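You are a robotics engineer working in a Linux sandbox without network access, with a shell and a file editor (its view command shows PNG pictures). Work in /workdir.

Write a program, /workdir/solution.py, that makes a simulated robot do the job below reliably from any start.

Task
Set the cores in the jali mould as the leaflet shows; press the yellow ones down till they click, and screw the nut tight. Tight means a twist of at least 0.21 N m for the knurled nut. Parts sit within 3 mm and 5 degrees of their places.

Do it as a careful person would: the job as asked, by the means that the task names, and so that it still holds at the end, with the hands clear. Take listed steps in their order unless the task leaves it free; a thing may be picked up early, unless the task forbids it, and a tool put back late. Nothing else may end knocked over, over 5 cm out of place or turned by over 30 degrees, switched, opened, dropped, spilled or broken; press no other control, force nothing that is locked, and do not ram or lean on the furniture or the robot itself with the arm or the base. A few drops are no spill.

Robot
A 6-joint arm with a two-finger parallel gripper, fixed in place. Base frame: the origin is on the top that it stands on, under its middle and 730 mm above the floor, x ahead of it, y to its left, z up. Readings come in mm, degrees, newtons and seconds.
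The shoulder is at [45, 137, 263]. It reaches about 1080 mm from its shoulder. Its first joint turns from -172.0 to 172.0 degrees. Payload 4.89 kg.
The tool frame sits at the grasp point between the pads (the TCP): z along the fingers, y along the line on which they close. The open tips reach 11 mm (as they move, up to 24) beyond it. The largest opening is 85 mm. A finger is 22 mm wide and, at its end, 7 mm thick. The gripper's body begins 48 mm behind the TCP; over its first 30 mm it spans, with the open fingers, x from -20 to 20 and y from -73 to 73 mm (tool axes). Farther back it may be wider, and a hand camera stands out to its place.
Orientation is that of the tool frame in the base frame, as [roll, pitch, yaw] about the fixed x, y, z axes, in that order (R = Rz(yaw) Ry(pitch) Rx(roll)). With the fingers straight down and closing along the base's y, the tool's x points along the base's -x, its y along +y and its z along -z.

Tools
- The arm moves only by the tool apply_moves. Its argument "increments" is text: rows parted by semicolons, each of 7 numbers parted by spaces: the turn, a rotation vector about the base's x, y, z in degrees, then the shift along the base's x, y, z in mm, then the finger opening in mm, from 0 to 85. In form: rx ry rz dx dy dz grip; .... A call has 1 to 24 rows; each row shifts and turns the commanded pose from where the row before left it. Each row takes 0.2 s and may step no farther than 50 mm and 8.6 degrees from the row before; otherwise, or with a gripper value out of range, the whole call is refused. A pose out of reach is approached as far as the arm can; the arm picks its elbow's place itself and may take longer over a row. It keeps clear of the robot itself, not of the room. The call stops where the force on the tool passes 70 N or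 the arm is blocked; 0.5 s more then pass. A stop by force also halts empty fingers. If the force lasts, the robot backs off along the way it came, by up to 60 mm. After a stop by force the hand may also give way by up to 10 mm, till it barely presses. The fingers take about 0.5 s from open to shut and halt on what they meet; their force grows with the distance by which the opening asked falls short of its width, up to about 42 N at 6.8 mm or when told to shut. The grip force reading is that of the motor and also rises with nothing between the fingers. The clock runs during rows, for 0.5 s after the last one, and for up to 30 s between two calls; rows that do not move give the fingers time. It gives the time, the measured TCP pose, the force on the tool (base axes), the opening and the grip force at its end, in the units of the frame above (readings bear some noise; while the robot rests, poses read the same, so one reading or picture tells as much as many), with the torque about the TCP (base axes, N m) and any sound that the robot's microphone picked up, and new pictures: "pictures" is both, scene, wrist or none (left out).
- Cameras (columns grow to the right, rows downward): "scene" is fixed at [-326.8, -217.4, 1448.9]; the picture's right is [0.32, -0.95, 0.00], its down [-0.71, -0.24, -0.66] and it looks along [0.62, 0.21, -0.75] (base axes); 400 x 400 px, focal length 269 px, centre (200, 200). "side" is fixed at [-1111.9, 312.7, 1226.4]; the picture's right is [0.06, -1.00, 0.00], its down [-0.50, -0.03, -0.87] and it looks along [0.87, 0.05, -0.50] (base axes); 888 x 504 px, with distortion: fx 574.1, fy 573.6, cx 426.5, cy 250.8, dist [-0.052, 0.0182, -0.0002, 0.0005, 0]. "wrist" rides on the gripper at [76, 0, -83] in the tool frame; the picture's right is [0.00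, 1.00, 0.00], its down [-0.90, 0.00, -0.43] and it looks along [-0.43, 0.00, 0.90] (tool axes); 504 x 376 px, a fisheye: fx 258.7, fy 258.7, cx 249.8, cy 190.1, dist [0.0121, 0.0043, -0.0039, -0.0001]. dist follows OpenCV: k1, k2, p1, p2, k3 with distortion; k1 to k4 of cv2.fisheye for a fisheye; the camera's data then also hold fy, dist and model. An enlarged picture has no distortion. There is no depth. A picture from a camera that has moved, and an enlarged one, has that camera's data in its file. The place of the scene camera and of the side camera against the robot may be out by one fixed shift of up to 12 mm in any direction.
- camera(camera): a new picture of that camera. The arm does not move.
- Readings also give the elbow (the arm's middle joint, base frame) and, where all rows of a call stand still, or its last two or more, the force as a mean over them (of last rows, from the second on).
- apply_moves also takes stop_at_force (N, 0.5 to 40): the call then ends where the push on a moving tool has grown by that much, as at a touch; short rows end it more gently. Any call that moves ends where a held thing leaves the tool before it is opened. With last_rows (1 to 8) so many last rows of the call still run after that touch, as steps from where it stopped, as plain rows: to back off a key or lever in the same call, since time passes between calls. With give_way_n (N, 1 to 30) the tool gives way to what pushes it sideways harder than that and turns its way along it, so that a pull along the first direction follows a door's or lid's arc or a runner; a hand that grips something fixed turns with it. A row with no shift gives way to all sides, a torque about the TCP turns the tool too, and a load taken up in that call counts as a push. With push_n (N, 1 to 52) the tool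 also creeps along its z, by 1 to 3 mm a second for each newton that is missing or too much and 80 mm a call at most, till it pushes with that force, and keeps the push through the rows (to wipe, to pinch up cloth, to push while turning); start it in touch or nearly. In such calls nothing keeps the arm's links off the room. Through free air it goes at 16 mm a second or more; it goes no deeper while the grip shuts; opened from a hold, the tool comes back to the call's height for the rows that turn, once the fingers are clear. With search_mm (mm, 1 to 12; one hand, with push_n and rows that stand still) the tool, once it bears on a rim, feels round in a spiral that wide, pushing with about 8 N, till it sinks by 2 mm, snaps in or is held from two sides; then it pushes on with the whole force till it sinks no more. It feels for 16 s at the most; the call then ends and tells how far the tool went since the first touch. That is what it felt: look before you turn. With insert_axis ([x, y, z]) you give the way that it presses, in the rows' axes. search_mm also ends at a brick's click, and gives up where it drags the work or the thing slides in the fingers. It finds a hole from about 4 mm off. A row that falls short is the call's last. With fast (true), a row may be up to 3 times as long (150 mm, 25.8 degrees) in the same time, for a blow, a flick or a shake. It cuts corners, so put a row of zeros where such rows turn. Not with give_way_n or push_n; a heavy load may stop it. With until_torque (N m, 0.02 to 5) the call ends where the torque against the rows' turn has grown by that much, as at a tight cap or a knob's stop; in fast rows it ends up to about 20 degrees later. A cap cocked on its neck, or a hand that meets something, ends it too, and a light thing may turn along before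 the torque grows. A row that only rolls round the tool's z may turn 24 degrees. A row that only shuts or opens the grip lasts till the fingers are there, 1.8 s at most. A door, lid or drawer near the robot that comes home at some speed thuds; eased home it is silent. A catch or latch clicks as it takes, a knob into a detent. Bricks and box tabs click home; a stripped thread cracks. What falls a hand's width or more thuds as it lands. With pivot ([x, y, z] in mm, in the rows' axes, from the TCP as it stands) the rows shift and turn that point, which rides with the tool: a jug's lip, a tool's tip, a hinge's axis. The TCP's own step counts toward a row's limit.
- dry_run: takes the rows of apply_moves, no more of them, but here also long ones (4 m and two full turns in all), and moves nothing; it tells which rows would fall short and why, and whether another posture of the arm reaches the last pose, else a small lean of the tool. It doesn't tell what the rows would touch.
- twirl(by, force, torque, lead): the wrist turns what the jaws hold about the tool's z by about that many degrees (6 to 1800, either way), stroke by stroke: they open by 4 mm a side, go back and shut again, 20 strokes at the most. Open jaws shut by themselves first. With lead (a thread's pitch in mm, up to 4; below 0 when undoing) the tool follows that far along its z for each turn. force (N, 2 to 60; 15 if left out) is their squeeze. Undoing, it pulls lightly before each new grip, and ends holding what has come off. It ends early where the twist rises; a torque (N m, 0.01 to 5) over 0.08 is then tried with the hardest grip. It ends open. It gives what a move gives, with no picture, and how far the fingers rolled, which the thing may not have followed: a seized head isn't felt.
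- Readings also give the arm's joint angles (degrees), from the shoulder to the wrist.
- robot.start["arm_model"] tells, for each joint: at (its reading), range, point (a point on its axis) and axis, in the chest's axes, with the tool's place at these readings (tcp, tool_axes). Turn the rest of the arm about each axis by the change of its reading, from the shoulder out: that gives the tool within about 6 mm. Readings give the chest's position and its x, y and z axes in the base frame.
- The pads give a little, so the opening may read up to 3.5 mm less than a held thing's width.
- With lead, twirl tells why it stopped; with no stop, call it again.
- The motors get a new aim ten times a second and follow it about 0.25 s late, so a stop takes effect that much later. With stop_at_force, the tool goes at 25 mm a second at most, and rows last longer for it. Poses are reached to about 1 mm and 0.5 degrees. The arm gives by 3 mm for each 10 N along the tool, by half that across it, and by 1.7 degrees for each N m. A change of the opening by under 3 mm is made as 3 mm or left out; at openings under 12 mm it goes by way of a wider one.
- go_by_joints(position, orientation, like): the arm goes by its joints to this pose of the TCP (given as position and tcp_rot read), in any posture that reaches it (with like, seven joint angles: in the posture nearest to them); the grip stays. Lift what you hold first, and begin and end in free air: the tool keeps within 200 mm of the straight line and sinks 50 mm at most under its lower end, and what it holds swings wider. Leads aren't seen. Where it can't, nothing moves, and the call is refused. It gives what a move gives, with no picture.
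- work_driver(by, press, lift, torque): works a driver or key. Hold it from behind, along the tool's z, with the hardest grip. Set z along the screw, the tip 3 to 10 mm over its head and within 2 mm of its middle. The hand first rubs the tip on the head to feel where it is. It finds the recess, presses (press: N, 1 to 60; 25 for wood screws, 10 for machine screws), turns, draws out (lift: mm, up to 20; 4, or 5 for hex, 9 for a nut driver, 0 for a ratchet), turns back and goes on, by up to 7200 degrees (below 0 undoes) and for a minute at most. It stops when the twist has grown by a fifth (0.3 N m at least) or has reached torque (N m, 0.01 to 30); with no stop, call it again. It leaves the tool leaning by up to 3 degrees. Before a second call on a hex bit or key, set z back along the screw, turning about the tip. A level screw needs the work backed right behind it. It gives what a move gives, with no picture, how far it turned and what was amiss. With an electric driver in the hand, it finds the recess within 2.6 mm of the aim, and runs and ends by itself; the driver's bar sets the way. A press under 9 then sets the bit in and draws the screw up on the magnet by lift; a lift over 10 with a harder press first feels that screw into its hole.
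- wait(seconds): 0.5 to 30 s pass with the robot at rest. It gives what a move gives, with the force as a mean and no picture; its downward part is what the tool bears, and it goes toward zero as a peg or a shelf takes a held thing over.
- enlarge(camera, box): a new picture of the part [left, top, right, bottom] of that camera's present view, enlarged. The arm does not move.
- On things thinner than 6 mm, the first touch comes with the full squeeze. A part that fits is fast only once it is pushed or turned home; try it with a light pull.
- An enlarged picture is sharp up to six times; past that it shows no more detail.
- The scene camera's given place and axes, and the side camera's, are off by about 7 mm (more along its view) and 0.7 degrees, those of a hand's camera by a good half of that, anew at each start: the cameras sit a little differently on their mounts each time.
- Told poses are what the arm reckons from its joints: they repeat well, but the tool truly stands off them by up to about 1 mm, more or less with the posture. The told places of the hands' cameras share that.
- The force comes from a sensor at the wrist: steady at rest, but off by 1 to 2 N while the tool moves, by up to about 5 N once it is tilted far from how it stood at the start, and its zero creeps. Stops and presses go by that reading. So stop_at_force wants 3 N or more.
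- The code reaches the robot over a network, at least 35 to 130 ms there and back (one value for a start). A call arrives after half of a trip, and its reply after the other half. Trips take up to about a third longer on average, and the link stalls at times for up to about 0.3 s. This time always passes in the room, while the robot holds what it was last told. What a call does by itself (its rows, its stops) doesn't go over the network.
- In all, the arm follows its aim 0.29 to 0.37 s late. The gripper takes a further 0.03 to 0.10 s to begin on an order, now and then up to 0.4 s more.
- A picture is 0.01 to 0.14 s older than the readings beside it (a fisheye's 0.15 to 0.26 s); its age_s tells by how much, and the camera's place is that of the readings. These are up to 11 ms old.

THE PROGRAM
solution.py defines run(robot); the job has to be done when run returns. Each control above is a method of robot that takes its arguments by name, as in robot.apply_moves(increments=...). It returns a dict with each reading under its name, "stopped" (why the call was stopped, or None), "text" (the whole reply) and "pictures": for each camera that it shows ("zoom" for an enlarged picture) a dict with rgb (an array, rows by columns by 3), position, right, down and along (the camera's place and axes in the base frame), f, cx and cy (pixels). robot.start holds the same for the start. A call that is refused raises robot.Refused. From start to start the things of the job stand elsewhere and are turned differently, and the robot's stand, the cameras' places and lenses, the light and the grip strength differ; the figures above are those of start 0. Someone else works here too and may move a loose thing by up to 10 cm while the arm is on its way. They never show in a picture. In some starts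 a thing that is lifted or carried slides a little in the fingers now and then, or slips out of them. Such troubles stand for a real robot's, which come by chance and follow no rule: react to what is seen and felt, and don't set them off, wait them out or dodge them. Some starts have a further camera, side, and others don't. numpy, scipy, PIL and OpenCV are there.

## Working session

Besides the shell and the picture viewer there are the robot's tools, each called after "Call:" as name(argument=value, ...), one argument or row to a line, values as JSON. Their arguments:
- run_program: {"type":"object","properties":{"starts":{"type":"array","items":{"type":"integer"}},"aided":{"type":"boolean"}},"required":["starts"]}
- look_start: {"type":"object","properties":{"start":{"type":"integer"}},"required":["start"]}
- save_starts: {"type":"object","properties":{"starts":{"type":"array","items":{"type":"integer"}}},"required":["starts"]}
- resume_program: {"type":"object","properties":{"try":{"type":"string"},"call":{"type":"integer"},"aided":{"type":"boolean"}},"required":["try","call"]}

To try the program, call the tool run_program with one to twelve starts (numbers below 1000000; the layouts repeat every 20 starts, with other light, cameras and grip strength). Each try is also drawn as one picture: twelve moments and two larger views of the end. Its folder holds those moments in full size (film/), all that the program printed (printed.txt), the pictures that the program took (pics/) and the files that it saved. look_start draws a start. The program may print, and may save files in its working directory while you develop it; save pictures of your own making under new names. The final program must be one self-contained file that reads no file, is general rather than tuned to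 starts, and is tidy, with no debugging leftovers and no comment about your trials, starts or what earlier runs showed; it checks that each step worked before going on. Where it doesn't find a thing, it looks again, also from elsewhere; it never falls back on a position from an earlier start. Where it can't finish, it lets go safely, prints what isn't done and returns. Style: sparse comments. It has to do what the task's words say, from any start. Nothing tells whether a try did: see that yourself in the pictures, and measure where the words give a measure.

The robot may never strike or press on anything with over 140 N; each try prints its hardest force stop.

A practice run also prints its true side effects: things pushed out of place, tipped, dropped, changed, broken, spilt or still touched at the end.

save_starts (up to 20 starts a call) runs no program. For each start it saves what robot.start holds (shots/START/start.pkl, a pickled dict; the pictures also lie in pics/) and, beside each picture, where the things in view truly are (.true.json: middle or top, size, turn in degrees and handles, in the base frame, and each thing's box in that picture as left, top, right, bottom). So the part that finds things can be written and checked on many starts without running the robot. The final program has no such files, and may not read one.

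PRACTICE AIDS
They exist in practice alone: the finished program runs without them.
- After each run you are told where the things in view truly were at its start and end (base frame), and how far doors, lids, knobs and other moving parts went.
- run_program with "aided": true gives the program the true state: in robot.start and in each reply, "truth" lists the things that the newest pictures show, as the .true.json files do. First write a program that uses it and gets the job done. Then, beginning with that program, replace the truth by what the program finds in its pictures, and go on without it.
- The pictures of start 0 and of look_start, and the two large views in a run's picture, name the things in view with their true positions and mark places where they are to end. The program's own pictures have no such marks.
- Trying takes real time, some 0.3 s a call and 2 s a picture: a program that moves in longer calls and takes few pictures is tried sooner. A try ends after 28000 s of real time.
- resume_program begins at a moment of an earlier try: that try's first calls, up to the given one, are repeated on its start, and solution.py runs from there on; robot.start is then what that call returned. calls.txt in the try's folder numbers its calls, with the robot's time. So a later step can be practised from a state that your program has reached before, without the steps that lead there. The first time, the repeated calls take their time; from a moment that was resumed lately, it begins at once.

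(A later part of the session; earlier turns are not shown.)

Call:
run_program(
  starts=[10,11,12,13,14,15,16,17,18,19],
  aided=true,
)

```text
start 10: the program ran to its end; ended at 38 s after 20 calls; force stops 0; side effects: none; picture: runs/013_start10/film.png
truly, at the start (base frame, mm): petal core middle [846.0, -313.0, 29.0], turned -67.0 degrees; petal core middle [628.0, -76.0, 29.0], turned 81.0 degrees; petal core middle [1006.0, -411.0, 29.0], turned 9.0 degrees; petal core middle [832.0, -451.0, 29.0], turned 97.0 degrees; fan core middle [519.0, -143.0, 29.0], turned -153.0 degrees; fan core middle [226.0, -220.0, 29.0], turned 109.0 degrees; fan core middle [231.0, -490.0, 29.0], turned -136.0 degrees; fan core middle [334.0, -379.0, 29.0], turned 5.0 degrees; centre core middle [382.0, -292.0, 26.0], turned 12.0 degrees; small round core middle [789.0, -193.0, 12.0], turned -158.0 degrees; small round core middle [894.0, -589.0, 12.0], turned 179.0 degrees; small round core middle [962.0, -165.0, 12.0], turned 160.0 degrees; small round core middle [945.0, -258.0, 12.0], turned -154.0 degrees; knurled nut middle [413.0, -201.0, 8.0], turned -119.0 degrees; jali mould middle [600.0, -340.0, 37.0], turned 180.0 degrees
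truly, at the end (base frame, mm): petal core middle [846.0, -313.0, 29.0], turned -67.0 degrees; petal core middle [628.0, -76.0, 29.0], turned 81.0 degrees; petal core middle [1006.0, -411.0, 29.0], turned 9.0 degrees; petal core middle [832.0, -451.0, 29.0], turned 97.0 degrees; fan core middle [519.0, -143.0, 29.0], turned -153.0 degrees; fan core middle [226.0, -220.0, 29.0], turned 109.0 degrees; fan core middle [231.0, -490.0, 29.0], turned -136.0 degrees; fan core middle [334.0, -379.0, 29.0], turned 5.0 degrees; centre core middle [382.0, -292.0, 26.0], turned 12.0 degrees; small round core middle [789.0, -193.0, 12.0], turned -158.0 degrees; small round core middle [894.0, -589.0, 12.0], turned 179.0 degrees; small round core middle [962.0, -165.0, 12.0], turned 160.0 degrees; knurled nut middle [413.0, -201.0, 8.0], turned -119.0 degrees; jali mould middle [600.0, -340.0, 37.0], turned 180.0 degrees; leaflet middle [559.0, -663.0, 133.0], turned 180.0 degrees

start 11: the program ran to its end; ended at 39 s after 20 calls; force stops 0; side effects: none; picture: runs/013_start11/film.png
truly, at the start (base frame, mm): petal core middle [485.0, -588.0, 29.0], turned -159.0 degrees; petal core middle [324.0, -674.0, 29.0], turned -123.0 degrees; petal core middle [101.0, -820.0, 29.0], turned 43.0 degrees; petal core middle [111.0, -650.0, 29.0], turned 162.0 degrees; fan core middle [282.0, -183.0, 29.0], turned 99.0 degrees; fan core middle [336.0, -134.0, 29.0], turned 121.0 degrees; fan core middle [438.0, -173.0, 29.0], turned -77.0 degrees; fan core middle [30.0, -264.0, 29.0], turned 117.0 degrees; centre core middle [491.0, -421.0, 26.0], turned 155.0 degrees; small round core middle [344.0, -782.0, 12.0], turned -93.0 degrees; small round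 core middle [435.0, -809.0, 12.0], turned 17.0 degrees; small round core middle [512.0, -689.0, 12.0], turned 136.0 degrees; small round core middle [300.0, -920.0, 12.0], turned -72.0 degrees; knurled nut middle [325.0, -250.0, 8.0], turned 121.0 degrees; jali mould middle [260.0, -450.0, 37.0], turned 90.0 degrees
truly, at the end (base frame, mm): petal core middle [485.0, -588.0, 29.0], turned -159.0 degrees; petal core middle [324.0, -674.0, 29.0], turned -123.0 degrees; petal core middle [101.0, -820.0, 29.0], turned 43.0 degrees; petal core middle [111.0, -650.0, 29.0], turned 162.0 degrees; fan core middle [282.0, -183.0, 29.0], turned 99.0 degrees; fan core middle [336.0, -134.0, 29.0], turned 121.0 degrees; fan core middle [438.0, -173.0, 29.0], turned -77.0 degrees; fan core middle [30.0, -264.0, 29.0], turned 117.0 degrees; centre core middle [491.0, -421.0, 26.0], turned 155.0 degrees; small round core middle [344.0, -782.0, 12.0], turned -93.0 degrees; small round core middle [435.0, -809.0, 12.0], turned 17.0 degrees; small round core middle [512.0, -689.0, 12.0], turned 136.0 degrees; small round core middle [300.0, -920.0, 12.0], turned -72.0 degrees; knurled nut middle [325.0, -250.0, 8.0], turned 121.0 degrees; jali mould middle [260.0, -450.0, 37.0], turned 90.0 degrees; leaflet middle [-74.0, -557.0, 133.0], turned 91.0 degrees

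start 12: the program ran to its end; ended at 37 s after 19 calls; force stops 0; side effects: none; picture: runs/013_start12/film.png
truly, at the start (base frame, mm): petal core middle [680.0, 427.0, 29.0], turned -107.0 degrees; petal core middle [753.0, 304.0, 29.0], turned 149.0 degrees; petal core middle [720.0, 571.0, 29.0], turned -26.0 degrees; petal core middle [815.0, 202.0, 29.0], turned 78.0 degrees; fan core middle [276.0, 95.0, 29.0], turned 64.0 degrees; fan core middle [379.0, -16.0, 29.0], turned -76.0 degrees; fan core middle [303.0, -223.0, 29.0], turned 39.0 degrees; fan core middle [505.0, -108.0, 29.0], turned 156.0 degrees; centre core middle [433.0, -230.0, 26.0], turned 92.0 degrees; small round core middle [847.0, 393.0, 12.0], turned -150.0 degrees; small round core middle [523.0, 467.0, 12.0], turned -150.0 degrees; small round core middle [844.0, 509.0, 12.0], turned 61.0 degrees; small round core middle [866.0, 300.0, 12.0], turned -143.0 degrees; knurled nut middle [220.0, -64.0, 8.0], turned 150.0 degrees; jali mould middle [559.0, 148.0, 37.0], turned -135.0 degrees
truly, at the end (base frame, mm): petal core middle [680.0, 427.0, 29.0], turned -107.0 degrees; petal core middle [753.0, 304.0, 29.0], turned 149.0 degrees; petal core middle [720.0, 571.0, 29.0], turned -26.0 degrees; petal core middle [815.0, 202.0, 29.0], turned 78.0 degrees; fan core middle [276.0, 95.0, 29.0], turned 64.0 degrees; fan core middle [379.0, -16.0, 29.0], turned -76.0 degrees; fan core middle [303.0, -223.0, 29.0], turned 39.0 degrees; fan core middle [505.0, -108.0, 29.0], turned 156.0 degrees; centre core middle [433.0, -230.0, 26.0], turned 92.0 degrees; small round core middle [847.0, 393.0, 12.0], turned -150.0 degrees; small round core middle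 [866.0, 300.0, 12.0], turned -143.0 degrees; jali mould middle [559.0, 148.0, 37.0], turned -135.0 degrees; leaflet middle [811.0, -72.0, 133.0], turned -136.0 degrees

start 13: the program ran to its end; ended at 40 s after 20 calls; force stops 0; side effects: none; picture: runs/013_start13/film.png
truly, at the start (base frame, mm): petal core middle [816.0, -262.0, 29.0], turned 82.0 degrees; petal core middle [639.0, -120.0, 29.0], turned -152.0 degrees; petal core middle [821.0, -455.0, 29.0], turned 85.0 degrees; petal core middle [984.0, -436.0, 29.0], turned 79.0 degrees; fan core middle [528.0, -58.0, 29.0], turned -86.0 degrees; fan core middle [321.0, -357.0, 29.0], turned -101.0 degrees; fan core middle [494.0, -521.0, 29.0], turned 170.0 degrees; fan core middle [397.0, -117.0, 29.0], turned -47.0 degrees; centre core middle [203.0, -390.0, 26.0], turned 134.0 degrees; small round core middle [928.0, -155.0, 12.0], turned 139.0 degrees; small round core middle [777.0, -22.0, 12.0], turned -45.0 degrees; small round core middle [773.0, -137.0, 12.0], turned -159.0 degrees; small round core middle [965.0, -307.0, 12.0], turned 94.0 degrees; knurled nut middle [263.0, -216.0, 8.0], turned -114.0 degrees; leaflet middle [600.0, -662.0, 133.0], turned 180.0 degrees
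truly, at the end (base frame, mm): petal core middle [816.0, -262.0, 29.0], turned 82.0 degrees; petal core middle [639.0, -120.0, 29.0], turned -152.0 degrees; petal core middle [821.0, -455.0, 29.0], turned 85.0 degrees; petal core middle [984.0, -436.0, 29.0], turned 79.0 degrees; fan core middle [528.0, -58.0, 29.0], turned -86.0 degrees; fan core middle [321.0, -357.0, 29.0], turned -101.0 degrees; fan core middle [494.0, -521.0, 29.0], turned 170.0 degrees; fan core middle [397.0, -117.0, 29.0], turned -47.0 degrees; centre core middle [203.0, -390.0, 26.0], turned 134.0 degrees; small round core middle [928.0, -155.0, 12.0], turned 139.0 degrees; small round core middle [777.0, -22.0, 12.0], turned -45.0 degrees; small round core middle [773.0, -137.0, 12.0], turned -159.0 degrees; small round core middle [965.0, -307.0, 12.0], turned 94.0 degrees; jali mould middle [600.0, -340.0, 37.0], turned 180.0 degrees; leaflet middle [600.0, -662.0, 133.0], turned 180.0 degrees

start 14: the program ran to its end; ended at 42 s after 20 calls; force stops 0; side effects: none; picture: runs/013_start14/film.png
truly, at the start (base frame, mm): petal core middle [928.0, -53.0, 29.0], turned -41.0 degrees; petal core middle [627.0, 66.0, 29.0], turned 91.0 degrees; petal core middle [951.0, -462.0, 29.0], turned -4.0 degrees; petal core middle [763.0, -136.0, 29.0], turned 49.0 degrees; fan core middle [409.0, -41.0, 29.0], turned 10.0 degrees; fan core middle [212.0, -305.0, 29.0], turned 87.0 degrees; fan core middle [300.0, -235.0, 29.0], turned 117.0 degrees; fan core middle [252.0, -431.0, 29.0], turned -21.0 degrees; centre core middle [91.0, -285.0, 26.0], turned -127.0 degrees; small round core middle [904.0, -156.0, 12.0], turned -138.0 degrees; small round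 core middle [855.0, -361.0, 12.0], turned 126.0 degrees; small round core middle [890.0, -240.0, 12.0], turned 163.0 degrees; small round core middle [959.0, -250.0, 12.0], turned -69.0 degrees; knurled nut middle [331.0, -139.0, 8.0], turned -40.0 degrees; leaflet middle [564.0, -537.0, 133.0], turned 177.0 degrees; jali mould middle [550.0, -240.0, 37.0], turned 180.0 degrees
truly, at the end (base frame, mm): petal core middle [928.0, -53.0, 29.0], turned -41.0 degrees; petal core middle [627.0, 66.0, 29.0], turned 91.0 degrees; petal core middle [951.0, -462.0, 29.0], turned -4.0 degrees; petal core middle [763.0, -136.0, 29.0], turned 49.0 degrees; fan core middle [409.0, -41.0, 29.0], turned 10.0 degrees; fan core middle [212.0, -305.0, 29.0], turned 87.0 degrees; fan core middle [300.0, -235.0, 29.0], turned 117.0 degrees; fan core middle [252.0, -431.0, 29.0], turned -21.0 degrees; centre core middle [91.0, -285.0, 26.0], turned -127.0 degrees; small round core middle [855.0, -361.0, 12.0], turned 126.0 degrees; small round core middle [959.0, -250.0, 12.0], turned -69.0 degrees; knurled nut middle [331.0, -139.0, 8.0], turned -40.0 degrees; jali mould middle [550.0, -240.0, 37.0], turned 180.0 degrees; leaflet middle [564.0, -537.0, 133.0], turned 177.0 degrees

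start 15: the program ran to its end; ended at 40 s after 20 calls; force stops 0; side effects: none; picture: runs/013_start15/film.png
truly, at the start (base frame, mm): petal core middle [938.0, -176.0, 29.0], turned -15.0 degrees; petal core middle [933.0, -352.0, 29.0], turned -29.0 degrees; petal core middle [649.0, -110.0, 29.0], turned -161.0 degrees; petal core middle [745.0, -464.0, 29.0], turned 5.0 degrees; fan core middle [101.0, -342.0, 29.0], turned 162.0 degrees; fan core middle [441.0, -128.0, 29.0], turned -77.0 degrees; fan core middle [305.0, -257.0, 29.0], turned 133.0 degrees; fan core middle [100.0, -459.0, 29.0], turned -88.0 degrees; centre core middle [265.0, -391.0, 26.0], turned -108.0 degrees; small round core middle [692.0, -285.0, 12.0], turned -179.0 degrees; small round core middle [772.0, -403.0, 12.0], turned -11.0 degrees; small round core middle [744.0, -207.0, 12.0], turned 127.0 degrees; small round core middle [789.0, -560.0, 12.0], turned 53.0 degrees; knurled nut middle [470.0, -520.0, 8.0], turned -90.0 degrees; jali mould middle [500.0, -340.0, 37.0], turned 180.0 degrees
truly, at the end (base frame, mm): petal core middle [938.0, -176.0, 29.0], turned -15.0 degrees; petal core middle [933.0, -352.0, 29.0], turned -29.0 degrees; petal core middle [649.0, -110.0, 29.0], turned -161.0 degrees; petal core middle [745.0, -464.0, 29.0], turned 5.0 degrees; fan core middle [101.0, -342.0, 29.0], turned 162.0 degrees; fan core middle [441.0, -128.0, 29.0], turned -77.0 degrees; fan core middle [305.0, -257.0, 29.0], turned 133.0 degrees; fan core middle [100.0, -459.0, 29.0], turned -88.0 degrees; centre core middle [265.0, -391.0, 26.0], turned -108.0 degrees; small round core middle [692.0, -285.0, 12.0], turned -179.0 degrees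; small round core middle [772.0, -403.0, 12.0], turned -11.0 degrees; small round core middle [744.0, -207.0, 12.0], turned 127.0 degrees; small round core middle [789.0, -560.0, 12.0], turned 53.0 degrees; knurled nut middle [470.0, -520.0, 8.0], turned -90.0 degrees; jali mould middle [500.0, -340.0, 37.0], turned 180.0 degrees; leaflet middle [524.0, -662.0, 133.0], turned -179.0 degrees

start 16: the program ran to its end; ended at 39 s after 20 calls; force stops 0; side effects: none; picture: runs/013_start16/film.png
truly, at the start (base frame, mm): petal core middle [849.0, -138.0, 29.0], turned -100.0 degrees; petal core middle [915.0, -295.0, 29.0], turned 63.0 degrees; petal core middle [806.0, -293.0, 29.0], turned -73.0 degrees; petal core middle [850.0, -434.0, 29.0], turned -36.0 degrees; fan core middle [363.0, -351.0, 29.0], turned -51.0 degrees; fan core middle [306.0, -148.0, 29.0], turned 28.0 degrees; fan core middle [482.0, -480.0, 29.0], turned 170.0 degrees; fan core middle [218.0, -404.0, 29.0], turned -84.0 degrees; centre core middle [414.0, -142.0, 26.0], turned -14.0 degrees; small round core middle [1002.0, -247.0, 12.0], turned 84.0 degrees; small round core middle [770.0, -72.0, 12.0], turned 118.0 degrees; small round core middle [928.0, -126.0, 12.0], turned -26.0 degrees; small round core middle [1000.0, -59.0, 12.0], turned -175.0 degrees; knurled nut middle [365.0, -488.0, 8.0], turned -156.0 degrees; jali mould middle [600.0, -290.0, 37.0], turned 180.0 degrees
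truly, at the end (base frame, mm): petal core middle [849.0, -138.0, 29.0], turned -100.0 degrees; petal core middle [915.0, -295.0, 29.0], turned 63.0 degrees; petal core middle [806.0, -293.0, 29.0], turned -73.0 degrees; petal core middle [850.0, -434.0, 29.0], turned -36.0 degrees; fan core middle [363.0, -351.0, 29.0], turned -51.0 degrees; fan core middle [306.0, -148.0, 29.0], turned 28.0 degrees; fan core middle [482.0, -480.0, 29.0], turned 170.0 degrees; fan core middle [218.0, -404.0, 29.0], turned -84.0 degrees; centre core middle [414.0, -142.0, 26.0], turned -14.0 degrees; knurled nut middle [365.0, -488.0, 8.0], turned -156.0 degrees; jali mould middle [600.0, -290.0, 37.0], turned 180.0 degrees; leaflet middle [614.0, -619.0, 133.0], turned 179.0 degrees

start 17: the program ran to its end; ended at 41 s after 20 calls; force stops 0; side effects: none; picture: runs/013_start17/film.png
truly, at the start (base frame, mm): petal core middle [860.0, -172.0, 29.0], turned 151.0 degrees; petal core middle [690.0, -366.0, 29.0], turned -100.0 degrees; petal core middle [864.0, -546.0, 29.0], turned 34.0 degrees; petal core middle [721.0, -574.0, 29.0], turned 130.0 degrees; fan core middle [172.0, -173.0, 29.0], turned 103.0 degrees; fan core middle [109.0, -438.0, 29.0], turned 52.0 degrees; fan core middle [183.0, -443.0, 29.0], turned -95.0 degrees; fan core middle [259.0, -424.0, 29.0], turned -74.0 degrees; centre core middle [-11.0, -287.0, 26.0], turned -9.0 degrees; small round core middle [732.0, -468.0, 12.0], turned 96.0 degrees; small round core middle [880.0, -269.0, 12.0], turned 131.0 degrees; small round core middle [875.0, -441.0, 12.0], turned 171.0 degrees; knurled nut middle [255.0, -316.0, 8.0], turned 28.0 degrees; leaflet middle [387.0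, -637.0, 133.0], turned 178.0 degrees; jali mould middle [450.0, -340.0, 37.0], turned 180.0 degrees
truly, at the end (base frame, mm): petal core middle [860.0, -172.0, 29.0], turned 151.0 degrees; petal core middle [690.0, -366.0, 29.0], turned -100.0 degrees; petal core middle [864.0, -546.0, 29.0], turned 34.0 degrees; petal core middle [721.0, -574.0, 29.0], turned 130.0 degrees; fan core middle [172.0, -173.0, 29.0], turned 103.0 degrees; fan core middle [109.0, -438.0, 29.0], turned 52.0 degrees; fan core middle [183.0, -443.0, 29.0], turned -95.0 degrees; fan core middle [259.0, -424.0, 29.0], turned -74.0 degrees; centre core middle [-11.0, -287.0, 26.0], turned -9.0 degrees; small round core middle [732.0, -468.0, 12.0], turned 96.0 degrees; small round core middle [641.0, -16.0, 12.0], turned 23.0 degrees; small round core middle [880.0, -269.0, 12.0], turned 131.0 degrees; small round core middle [875.0, -441.0, 12.0], turned 171.0 degrees; knurled nut middle [255.0, -316.0, 8.0], turned 28.0 degrees; jali mould middle [450.0, -340.0, 37.0], turned 180.0 degrees; leaflet middle [387.0, -637.0, 133.0], turned 178.0 degrees

start 18: the program ran to its end; ended at 40 s after 20 calls; force stops 0; side effects: none; picture: runs/013_start18/film.png
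truly, at the start (base frame, mm): petal core middle [739.0, -282.0, 29.0], turned 164.0 degrees; petal core middle [862.0, -464.0, 29.0], turned 30.0 degrees; petal core middle [729.0, -181.0, 29.0], turned 177.0 degrees; petal core middle [721.0, -417.0, 29.0], turned -157.0 degrees; fan core middle [352.0, -7.0, 29.0], turned 56.0 degrees; fan core middle [195.0, -331.0, 29.0], turned 86.0 degrees; fan core middle [253.0, -242.0, 29.0], turned -21.0 degrees; fan core middle [292.0, -424.0, 29.0], turned -133.0 degrees; centre core middle [117.0, -346.0, 26.0], turned 112.0 degrees; small round core middle [961.0, -256.0, 12.0], turned -31.0 degrees; small round core middle [512.0, -13.0, 12.0], turned -106.0 degrees; small round core middle [815.0, -201.0, 12.0], turned -97.0 degrees; knurled nut middle [437.0, -96.0, 8.0], turned -47.0 degrees; jali mould middle [500.0, -290.0, 37.0], turned 180.0 degrees; leaflet middle [513.0, -613.0, 133.0], turned 177.0 degrees
truly, at the end (base frame, mm): petal core middle [739.0, -282.0, 29.0], turned 164.0 degrees; petal core middle [862.0, -464.0, 29.0], turned 30.0 degrees; petal core middle [729.0, -181.0, 29.0], turned 177.0 degrees; petal core middle [721.0, -417.0, 29.0], turned -157.0 degrees; fan core middle [352.0, -7.0, 29.0], turned 56.0 degrees; fan core middle [195.0, -331.0, 29.0], turned 86.0 degrees; fan core middle [253.0, -242.0, 29.0], turned -21.0 degrees; fan core middle [292.0, -424.0, 29.0], turned -133.0 degrees; centre core middle [117.0, -346.0, 26.0], turned 112.0 degrees; small round core middle [961.0, -256.0, 12.0], turned -31.0 degrees; small round core middle [512.0, -13.0, 12.0], turned -106.0 degrees; small round core middle [815.0, -201.0, 12.0], turned -97.0 degrees; knurled nut middle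 [437.0, -96.0, 8.0], turned -47.0 degrees; jali mould middle [500.0, -290.0, 37.0], turned 180.0 degrees; leaflet middle [513.0, -613.0, 133.0], turned 177.0 degrees

start 19: the program ran to its end; ended at 40 s after 20 calls; force stops 0; side effects: none; picture: runs/013_start19/film.png
truly, at the start (base frame, mm): petal core middle [725.0, -254.0, 29.0], turned -133.0 degrees; petal core middle [554.0, -27.0, 29.0], turned -134.0 degrees; petal core middle [966.0, -138.0, 29.0], turned -17.0 degrees; petal core middle [770.0, -467.0, 29.0], turned -169.0 degrees; fan core middle [181.0, -171.0, 29.0], turned 131.0 degrees; fan core middle [283.0, -307.0, 29.0], turned 160.0 degrees; fan core middle [418.0, -7.0, 29.0], turned 115.0 degrees; fan core middle [166.0, -380.0, 29.0], turned -90.0 degrees; centre core middle [264.0, -194.0, 26.0], turned 176.0 degrees; small round core middle [754.0, -357.0, 12.0], turned -132.0 degrees; small round core middle [848.0, -224.0, 12.0], turned 10.0 degrees; small round core middle [567.0, -468.0, 12.0], turned 170.0 degrees; small round core middle [654.0, 0.0, 12.0], turned 35.0 degrees; knurled nut middle [103.0, -296.0, 8.0], turned -135.0 degrees; leaflet middle [469.0, -605.0, 133.0], turned -179.0 degrees; jali mould middle [500.0, -290.0, 37.0], turned -180.0 degrees
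truly, at the end (base frame, mm): petal core middle [725.0, -254.0, 29.0], turned -133.0 degrees; petal core middle [554.0, -27.0, 29.0], turned -134.0 degrees; petal core middle [966.0, -138.0, 29.0], turned -17.0 degrees; petal core middle [770.0, -467.0, 29.0], turned -169.0 degrees; fan core middle [181.0, -171.0, 29.0], turned 131.0 degrees; fan core middle [283.0, -307.0, 29.0], turned 160.0 degrees; fan core middle [418.0, -7.0, 29.0], turned 115.0 degrees; fan core middle [166.0, -380.0, 29.0], turned -90.0 degrees; centre core middle [264.0, -194.0, 26.0], turned 176.0 degrees; small round core middle [754.0, -357.0, 12.0], turned -132.0 degrees; small round core middle [848.0, -224.0, 12.0], turned 10.0 degrees; small round core middle [567.0, -468.0, 12.0], turned 170.0 degrees; small round core middle [654.0, 0.0, 12.0], turned 35.0 degrees; knurled nut middle [103.0, -296.0, 8.0], turned -135.0 degrees; jali mould middle [500.0, -290.0, 37.0], turned -180.0 degrees; leaflet middle [469.0, -605.0, 133.0], turned -179.0 degrees
```

```bash
cd /workdir && ls && wc -l dev/*.py && cat dev/p1_geom.py dev/p2_models.py
```

```text
an1.py
an2.py
an3.py
an4.py
dev
m.png
m1.png
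m2.png
m3.png
m4.png
mont.py
pics
runs
shots
solution.py
start0
   26 dev/dbg.py
   36 dev/e2.py
   44 dev/e3.py
   57 dev/e4.py
   12 dev/e5.py
   73 dev/e6.py
   21 dev/e7.py
   39 dev/expbase.py
  161 dev/p1_geom.py
  163 dev/p2_models.py
  184 dev/p3_vision.py
  163 dev/p4_arm.py
   59 dev/p5_find.py
   24 dev/t1.py
   16 dev/t2.py
   25 dev/t3.py
   16 dev/t4.py
    5 dev/t5.py
    9 dev/t6.py
   15 dev/t7.py
   12 dev/t8.py
   11 dev/t9.py
   20 dev/t_col.py
    7 dev/truth.py
 1198 total
"""Sets the cores in the jali mould, guided by the wrist camera. Units: mm, degrees, newtons."""
import itertools
from dataclasses import dataclass

import cv2
import numpy as np
from scipy.optimize import least_squares
from scipy.spatial import ConvexHull
from scipy.spatial.transform import Rotation

EX, EY, EZ = np.eye(3)


# ---------------------------------------------------------------- poses

def pose(R=np.eye(3), p=(0, 0, 0)):
    T = np.eye(4)
    T[:3, :3], T[:3, 3] = R, p
    return T


def turn(vector):
    return cv2.Rodrigues(np.radians(np.array(vector, float)))[0]


def turn_of(R):
    return Rotation.from_matrix(R[:3, :3]).as_rotvec(degrees=True)


def shift(p):
    return pose(p=p)


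def flat(x, y, yaw, z=0.0):
    return pose(turn(EZ * yaw), (x, y, z))


def inv(T):
    return pose(T[:3, :3].T, -T[:3, :3].T @ T[:3, 3])


def apply(T, P):
    return np.asarray(P) @ T[:3, :3].T + T[:3, 3]


def norm(v):
    return np.linalg.norm(v, axis=-1)


def unit(v):
    v = np.asarray(v, float)
    return v / np.maximum(norm(v), 1e-9)[..., None]


def heading(v):
    return np.degrees(np.arctan2(v[1], v[0]))


def bearing(angle):
    return np.array([np.cos(np.radians(angle)), np.sin(np.radians(angle)), 0.0])


def angle_between(a, b):
    return np.degrees(np.arccos(np.clip(unit(a) @ unit(b), -1, 1)))


def wrap(angle, period=360.0):
    return (angle + period / 2) % period - period / 2


def aligning(a, b):
    """The least turn that takes direction a to direction b."""
    axis = np.cross(a, b)
    if norm(axis) < 1e-9:
        axis = np.cross(a, [0.36, 0.48, 0.8])
    return turn(unit(axis) * angle_between(a, b))


def nudged(T, x, about):
    """T shifted by x[:3] and turned by x[3:] about its own point `about`, in the outer axes."""
    R = turn(x[3:]) @ T[:3, :3]
    return pose(R, apply(T, about) + x[:3] - R @ about)


def blend(A, B, s):
    R = turn(turn_of(B[:3, :3] @ A[:3, :3].T) * s) @ A[:3, :3]
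    return pose(R, A[:3, 3] * (1 - s) + B[:3, 3] * s)


def apart(A, B):
    return norm(A[:3, 3] - B[:3, 3]), norm(turn_of(A[:3, :3] @ B[:3, :3].T))


def downward(yaw, lean=0.0, toward=0.0):
    """Tool axes with the camera opposite `yaw` and the fingers leaning toward a heading."""
    return turn(np.cross(-EZ, bearing(toward)) * lean) @ turn(EZ * yaw) @ np.diag([-1.0, 1, -1])


# ---------------------------------------------------------------- shapes

def ring(radius, count=40):
    a = np.arange(count) * 2 * np.pi / count
    return radius * np.c_[np.cos(a), np.sin(a)]


def along_outline(points, step):
    """Middles, directions and lengths of short pieces of a closed outline."""
    return along_edges(points, np.roll(points, -1, 0), step)[:3]


def along_edges(a, b, step):
    length = norm(b - a)
    count = np.maximum(1, np.round(length / step)).astype(int)
    edge = np.repeat(np.arange(len(a)), count)
    s = np.concatenate([(np.arange(n) + 0.5) / n for n in count])[:, None]
    return a[edge] + (b - a)[edge] * s, unit(b - a)[edge], (length / count)[edge], edge


class Convex:
    def __init__(self, corners):
        self.corners = np.array(corners, float)
        planes = ConvexHull(self.corners).equations
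        planes = planes[np.unique(planes.round(4) + 0.0, axis=0, return_index=True)[1]]
        self.normals, self.offsets = planes[:, :3], planes[:, 3]
        self.middle = (self.corners.min(0) + self.corners.max(0)) / 2
        self.radius = norm(self.corners - self.middle).max()

    def distance(self, P):
        return (P @ self.normals.T + self.offsets).max(-1)

    def hides(self, P, eye, grown=0.0):
        """Which of the points it covers as seen from the eye."""
        start = P @ self.normals.T + self.offsets - grown
        slope = (eye - P) @ self.normals.T
        slope[np.abs(slope) < 1e-9] = 1e-9
        t = -start / slope
        enter = np.where(slope < 0, t, 0).max(1)
        leave = np.where(slope > 0, t, 1).min(1)
        return (leave - enter) * norm(eye - P) > 0.3


def box(x, y, z):
    return Convex(list(itertools.product(x, y, z)))


class Prism(Convex):
    """An anticlockwise outline stacked at (height, scale) levels, with its edges sampled."""

    def __init__(self, outline, levels):
        rings = np.array([np.c_[outline * s, np.full(len(outline), z)] for z, s in levels])
        super().__init__(rings.reshape(-1, 3))
        ahead = np.roll(rings, -1, 1)
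        sides = unit(np.cross((ahead - rings)[:-1], rings[1:] - rings[:-1]))
        cap = np.tile(EZ, (1, len(outline), 1))
        a, b, left, right = (np.concatenate(pair).reshape(-1, 3) for pair in (
            (rings, rings[:-1]), (ahead, rings[1:]),
            (np.concatenate([-cap, sides]), np.roll(sides, 1, 1)),
            (np.concatenate([sides, cap]), sides)))
        self.points, self.tangents, self.lengths, edge = along_edges(a, b, 2.0)
        self.left, self.right = left[edge], right[edge]
        self.sharp = (self.left * self.right).sum(1) < 0.3


# ---------------------------------------------------------------- the things of the job

FLOOR, PIN_TOP, WALL_TOP, STUD_TOP = 4.0, 24.0, 44.0, 74.0
WALL_IN, WALL_OUT, FLANGE = 125.0, 128.0, 140.0
BODY, KNOB_TOP = 40.0, 58.0
SQUARE = np.array([[1, 1, 0], [-1, 1, 0], [-1, -1, 0], [1, -1, 0]])


def petal_outline():
    x = np.linspace(50, -50, 25)
    y = 21 - 19.75 * (x / 50) ** 2
    return np.r_[np.c_[x, y], np.c_[-x, -y]]


def fan_outline():
    a = np.linspace(0, np.pi, 25)
    return np.c_[40 * np.cos(a), 28 * np.sin(a) - 12]


def knob(radius):
    return Prism(ring(radius, 24), [(BODY, 1), (KNOB_TOP - 1.5, 1), (KNOB_TOP - 0.4, 0.93), (KNOB_TOP, 0.8)])


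@dataclass(eq=False)
class Kind:
    """A sort of part. Its frame sits in the middle of its base, z toward the knob."""
    name: str
    tint: tuple
    solids: list
    holes: list
    period: float
    seats: list

    def __post_init__(self):
        self.corners = np.vstack([s.corners for s in self.solids])
        self.height = self.corners[:, 2].max()
        self.middle = np.array([0, 0, 0.4 * self.height if self.height > BODY else self.height / 2])
        self.radius = norm(self.corners - self.middle).max()

    def edges(self, eye):
        """Edge points seen from the eye: place, direction, outward side, length, sort."""
        out = []
        for s in self.solids:
            ray = unit(eye - s.points)
            left, right = (ray * s.left).sum(1), (ray * s.right).sum(1)
            rim = left * right < 0
            keep = rim | (s.sharp & (left > 0.1) & (right > 0.1))
            for other in self.solids:
                if other is not s:
                    keep[keep] = ~other.hides(s.points[keep], eye, -0.05)
                    rim[keep] &= ~other.hides(s.points[keep], s.points[keep] - 300 * ray[keep])
                    rim[keep] &= other.distance(s.points[keep]) > 0.1
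            out.append((s.points[keep], s.tangents[keep], (s.left + s.right)[keep], s.lengths[keep],
                        np.where(rim[keep], OUTLINE, CREASE)))
        for x, z, radius, facing in self.holes:
            if facing * unit(eye - [x, 0, z])[2] > 0.25:
                P, tangents, lengths = along_outline(np.c_[ring(radius, 20) + [x, 0], np.full(20, z)], 2.0)
                keep = ~np.any([s.hides(P, eye, -0.05) for s in self.solids], 0)
                out.append((P[keep], tangents[keep], (P - [x, 0, z])[keep], 1.5 * lengths[keep],
                            np.full(keep.sum(), DARK_INSIDE)))
        return [np.concatenate(column) for column in zip(*out)]


OUTLINE, CREASE, DARK_INSIDE, LIGHT_INSIDE = range(4)


def seats_around(radius, first, turned):
    return [flat(0, 0, first + 90 * k) @ flat(radius, 0, turned, FLOOR) for k in range(4)]


def through(xs, top, radius):
    return [(x, z, radius, facing) for x in xs for z, facing in ((0.0, -1), (top, 1))]


UPRIGHT = [(0, 1), (BODY, 1)]
CENTRE = Kind('centre core', (-0.32, -0.13),
              [Prism(ring(24), UPRIGHT), Prism(ring(13), [(BODY, 1), (52, 1)])],
              through([0], 52, 4.6), 0, [flat(0, 0, 0, FLOOR)])
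NUT = Kind('knurled nut', (0.20, -0.72), [Prism(ring(15, 12), [(4, 1), (16, 1)]), Prism(ring(9, 24), [(0, 1), (4, 1)])],
           through([0], 16, 4.3), 30, [flat(0, 0, 0, FLOOR + 52)])
ROUND = Kind('yellow core', (0.13, -0.58), [Prism(ring(12, 32), UPRIGHT), knob(7)],
             [(0, 0.0, 3.5, -1)], 0, seats_around(53, 0, 0))
PETAL = Kind('petal core', (0.66, 0.05), [Prism(petal_outline(), UPRIGHT), knob(7)],
             through([-24, 24], BODY, 3.6), 180, seats_around(90, 45, 0))
FAN = Kind('fan core', (-0.30, 0.43), [Prism(fan_outline(), UPRIGHT), knob(7)],
           through([-19.2, 19.2], BODY, 3.6), 360, seats_around(95, 0, 90))
LEAFLET_ORDER = (CENTRE, NUT, ROUND, PETAL, FAN)


@dataclass(eq=False)
class Part:
    kind: Kind
    pose: np.ndarray

    @property
    def middle(self):
        return apply(self.pose, self.kind.middle)

    @property
    def solids(self):
        return [(self.pose, s) for s in self.kind.solids]


class MouldShape:
    """The mould's frame lies on the table under the stud."""
    middle = np.zeros(3)
    tint = None

    def __init__(self):
        wall = box((WALL_IN, WALL_OUT), (-WALL_OUT, WALL_OUT), (0, WALL_TOP)).corners
        self.walls = [Convex(apply(flat(0, 0, 90 * k), wall)) for k in range(4)]
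        self.plate = box((-FLANGE, FLANGE), (-FLANGE, FLANGE), (0, FLOOR))
        self.stud = Prism(ring(4, 8), [(0, 1), (STUD_TOP, 1)])
        self.pins = [Prism(ring(3, 6) + apply(seat, [x, 0, 0])[:2], [(0, 1), (PIN_TOP, 1)])
                     for kind in (ROUND, PETAL, FAN) for seat in kind.seats for x in {h[0] for h in kind.holes}]
        self.marks = [apply(seat, np.c_[outline, np.full(len(outline), 0.3)])
                      for kind, outline in ((PETAL, petal_outline()), (FAN, fan_outline())) for seat in kind.seats]
        self.mark_edges = [np.concatenate(c) for c in zip(*(along_outline(m, 4.0) for m in self.marks))]
        self.rim_edges = along_outline(SQUARE * WALL_OUT + EZ * WALL_TOP, 6.0)

    def edges(self, eye):
        P, tangents, lengths = self.mark_edges
        keep = ~np.any([s.hides(P, eye, 0.5) for s in self.walls + [self.stud]], 0)
        out = [(P[keep], tangents[keep], np.cross(tangents, EZ)[keep], lengths[keep],
                np.full(keep.sum(), LIGHT_INSIDE))]
        P, tangents, lengths = self.rim_edges
        outward = np.cross(tangents, EZ)
        keep = (unit(P - eye) * outward).sum(1) > 0.3
        out.append((P[keep], tangents[keep], outward[keep], 0.3 * lengths[keep], np.full(keep.sum(), DARK_INSIDE)))
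        return [np.concatenate(column) for column in zip(*out)]


MOULD = MouldShape()


# ---------------------------------------------------------------- the hand

def tip_reach(width):
    """How far the fingertips reach beyond the TCP at an opening."""
    return 24.5 - 57.15 * (1 - np.sqrt(1 - (width / 114.3 - 0.096) ** 2))


def finger_joints(width):
    """(y, z) of a finger's inner and outer knuckle and of the roots of their links."""
    half, tip = width / 2, tip_reach(width)
    s = width / 85
    return np.array([[half + 7.5, tip - 45], [half + 24.5, tip - 51], [13, -79], [54 + 8 * s ** 0.6, -64 - 24 * s]])


def hand_solids(width):
    """What hides things from the wrist camera, in the tool frame."""
    half, tip = width / 2, tip_reach(width)
    inner, outer, inner_root, outer_root = finger_joints(width)
    square = np.array(list(itertools.product((-6.5, 6.5), repeat=2)))
    out = [box((-20, 20), (-24, 24), (-90, -49))]
    for side in (1, -1):
        out.append(box((-11, 11), (side * half, side * (half + 7)), (tip - 38, tip)))
        out.append(box((-7.5, 7.5), (side * (half + 7), side * (half + 13.5)), (tip - 40, tip - 6)))
        for a, b, wide in ((inner, outer, 14), (inner, inner_root, 19), (outer, outer_root, 13)):
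            out.append(Convex([(x, side * y, z) for x in (-wide, wide) for y, z in np.r_[a + square, b + square]]))
    return out
```

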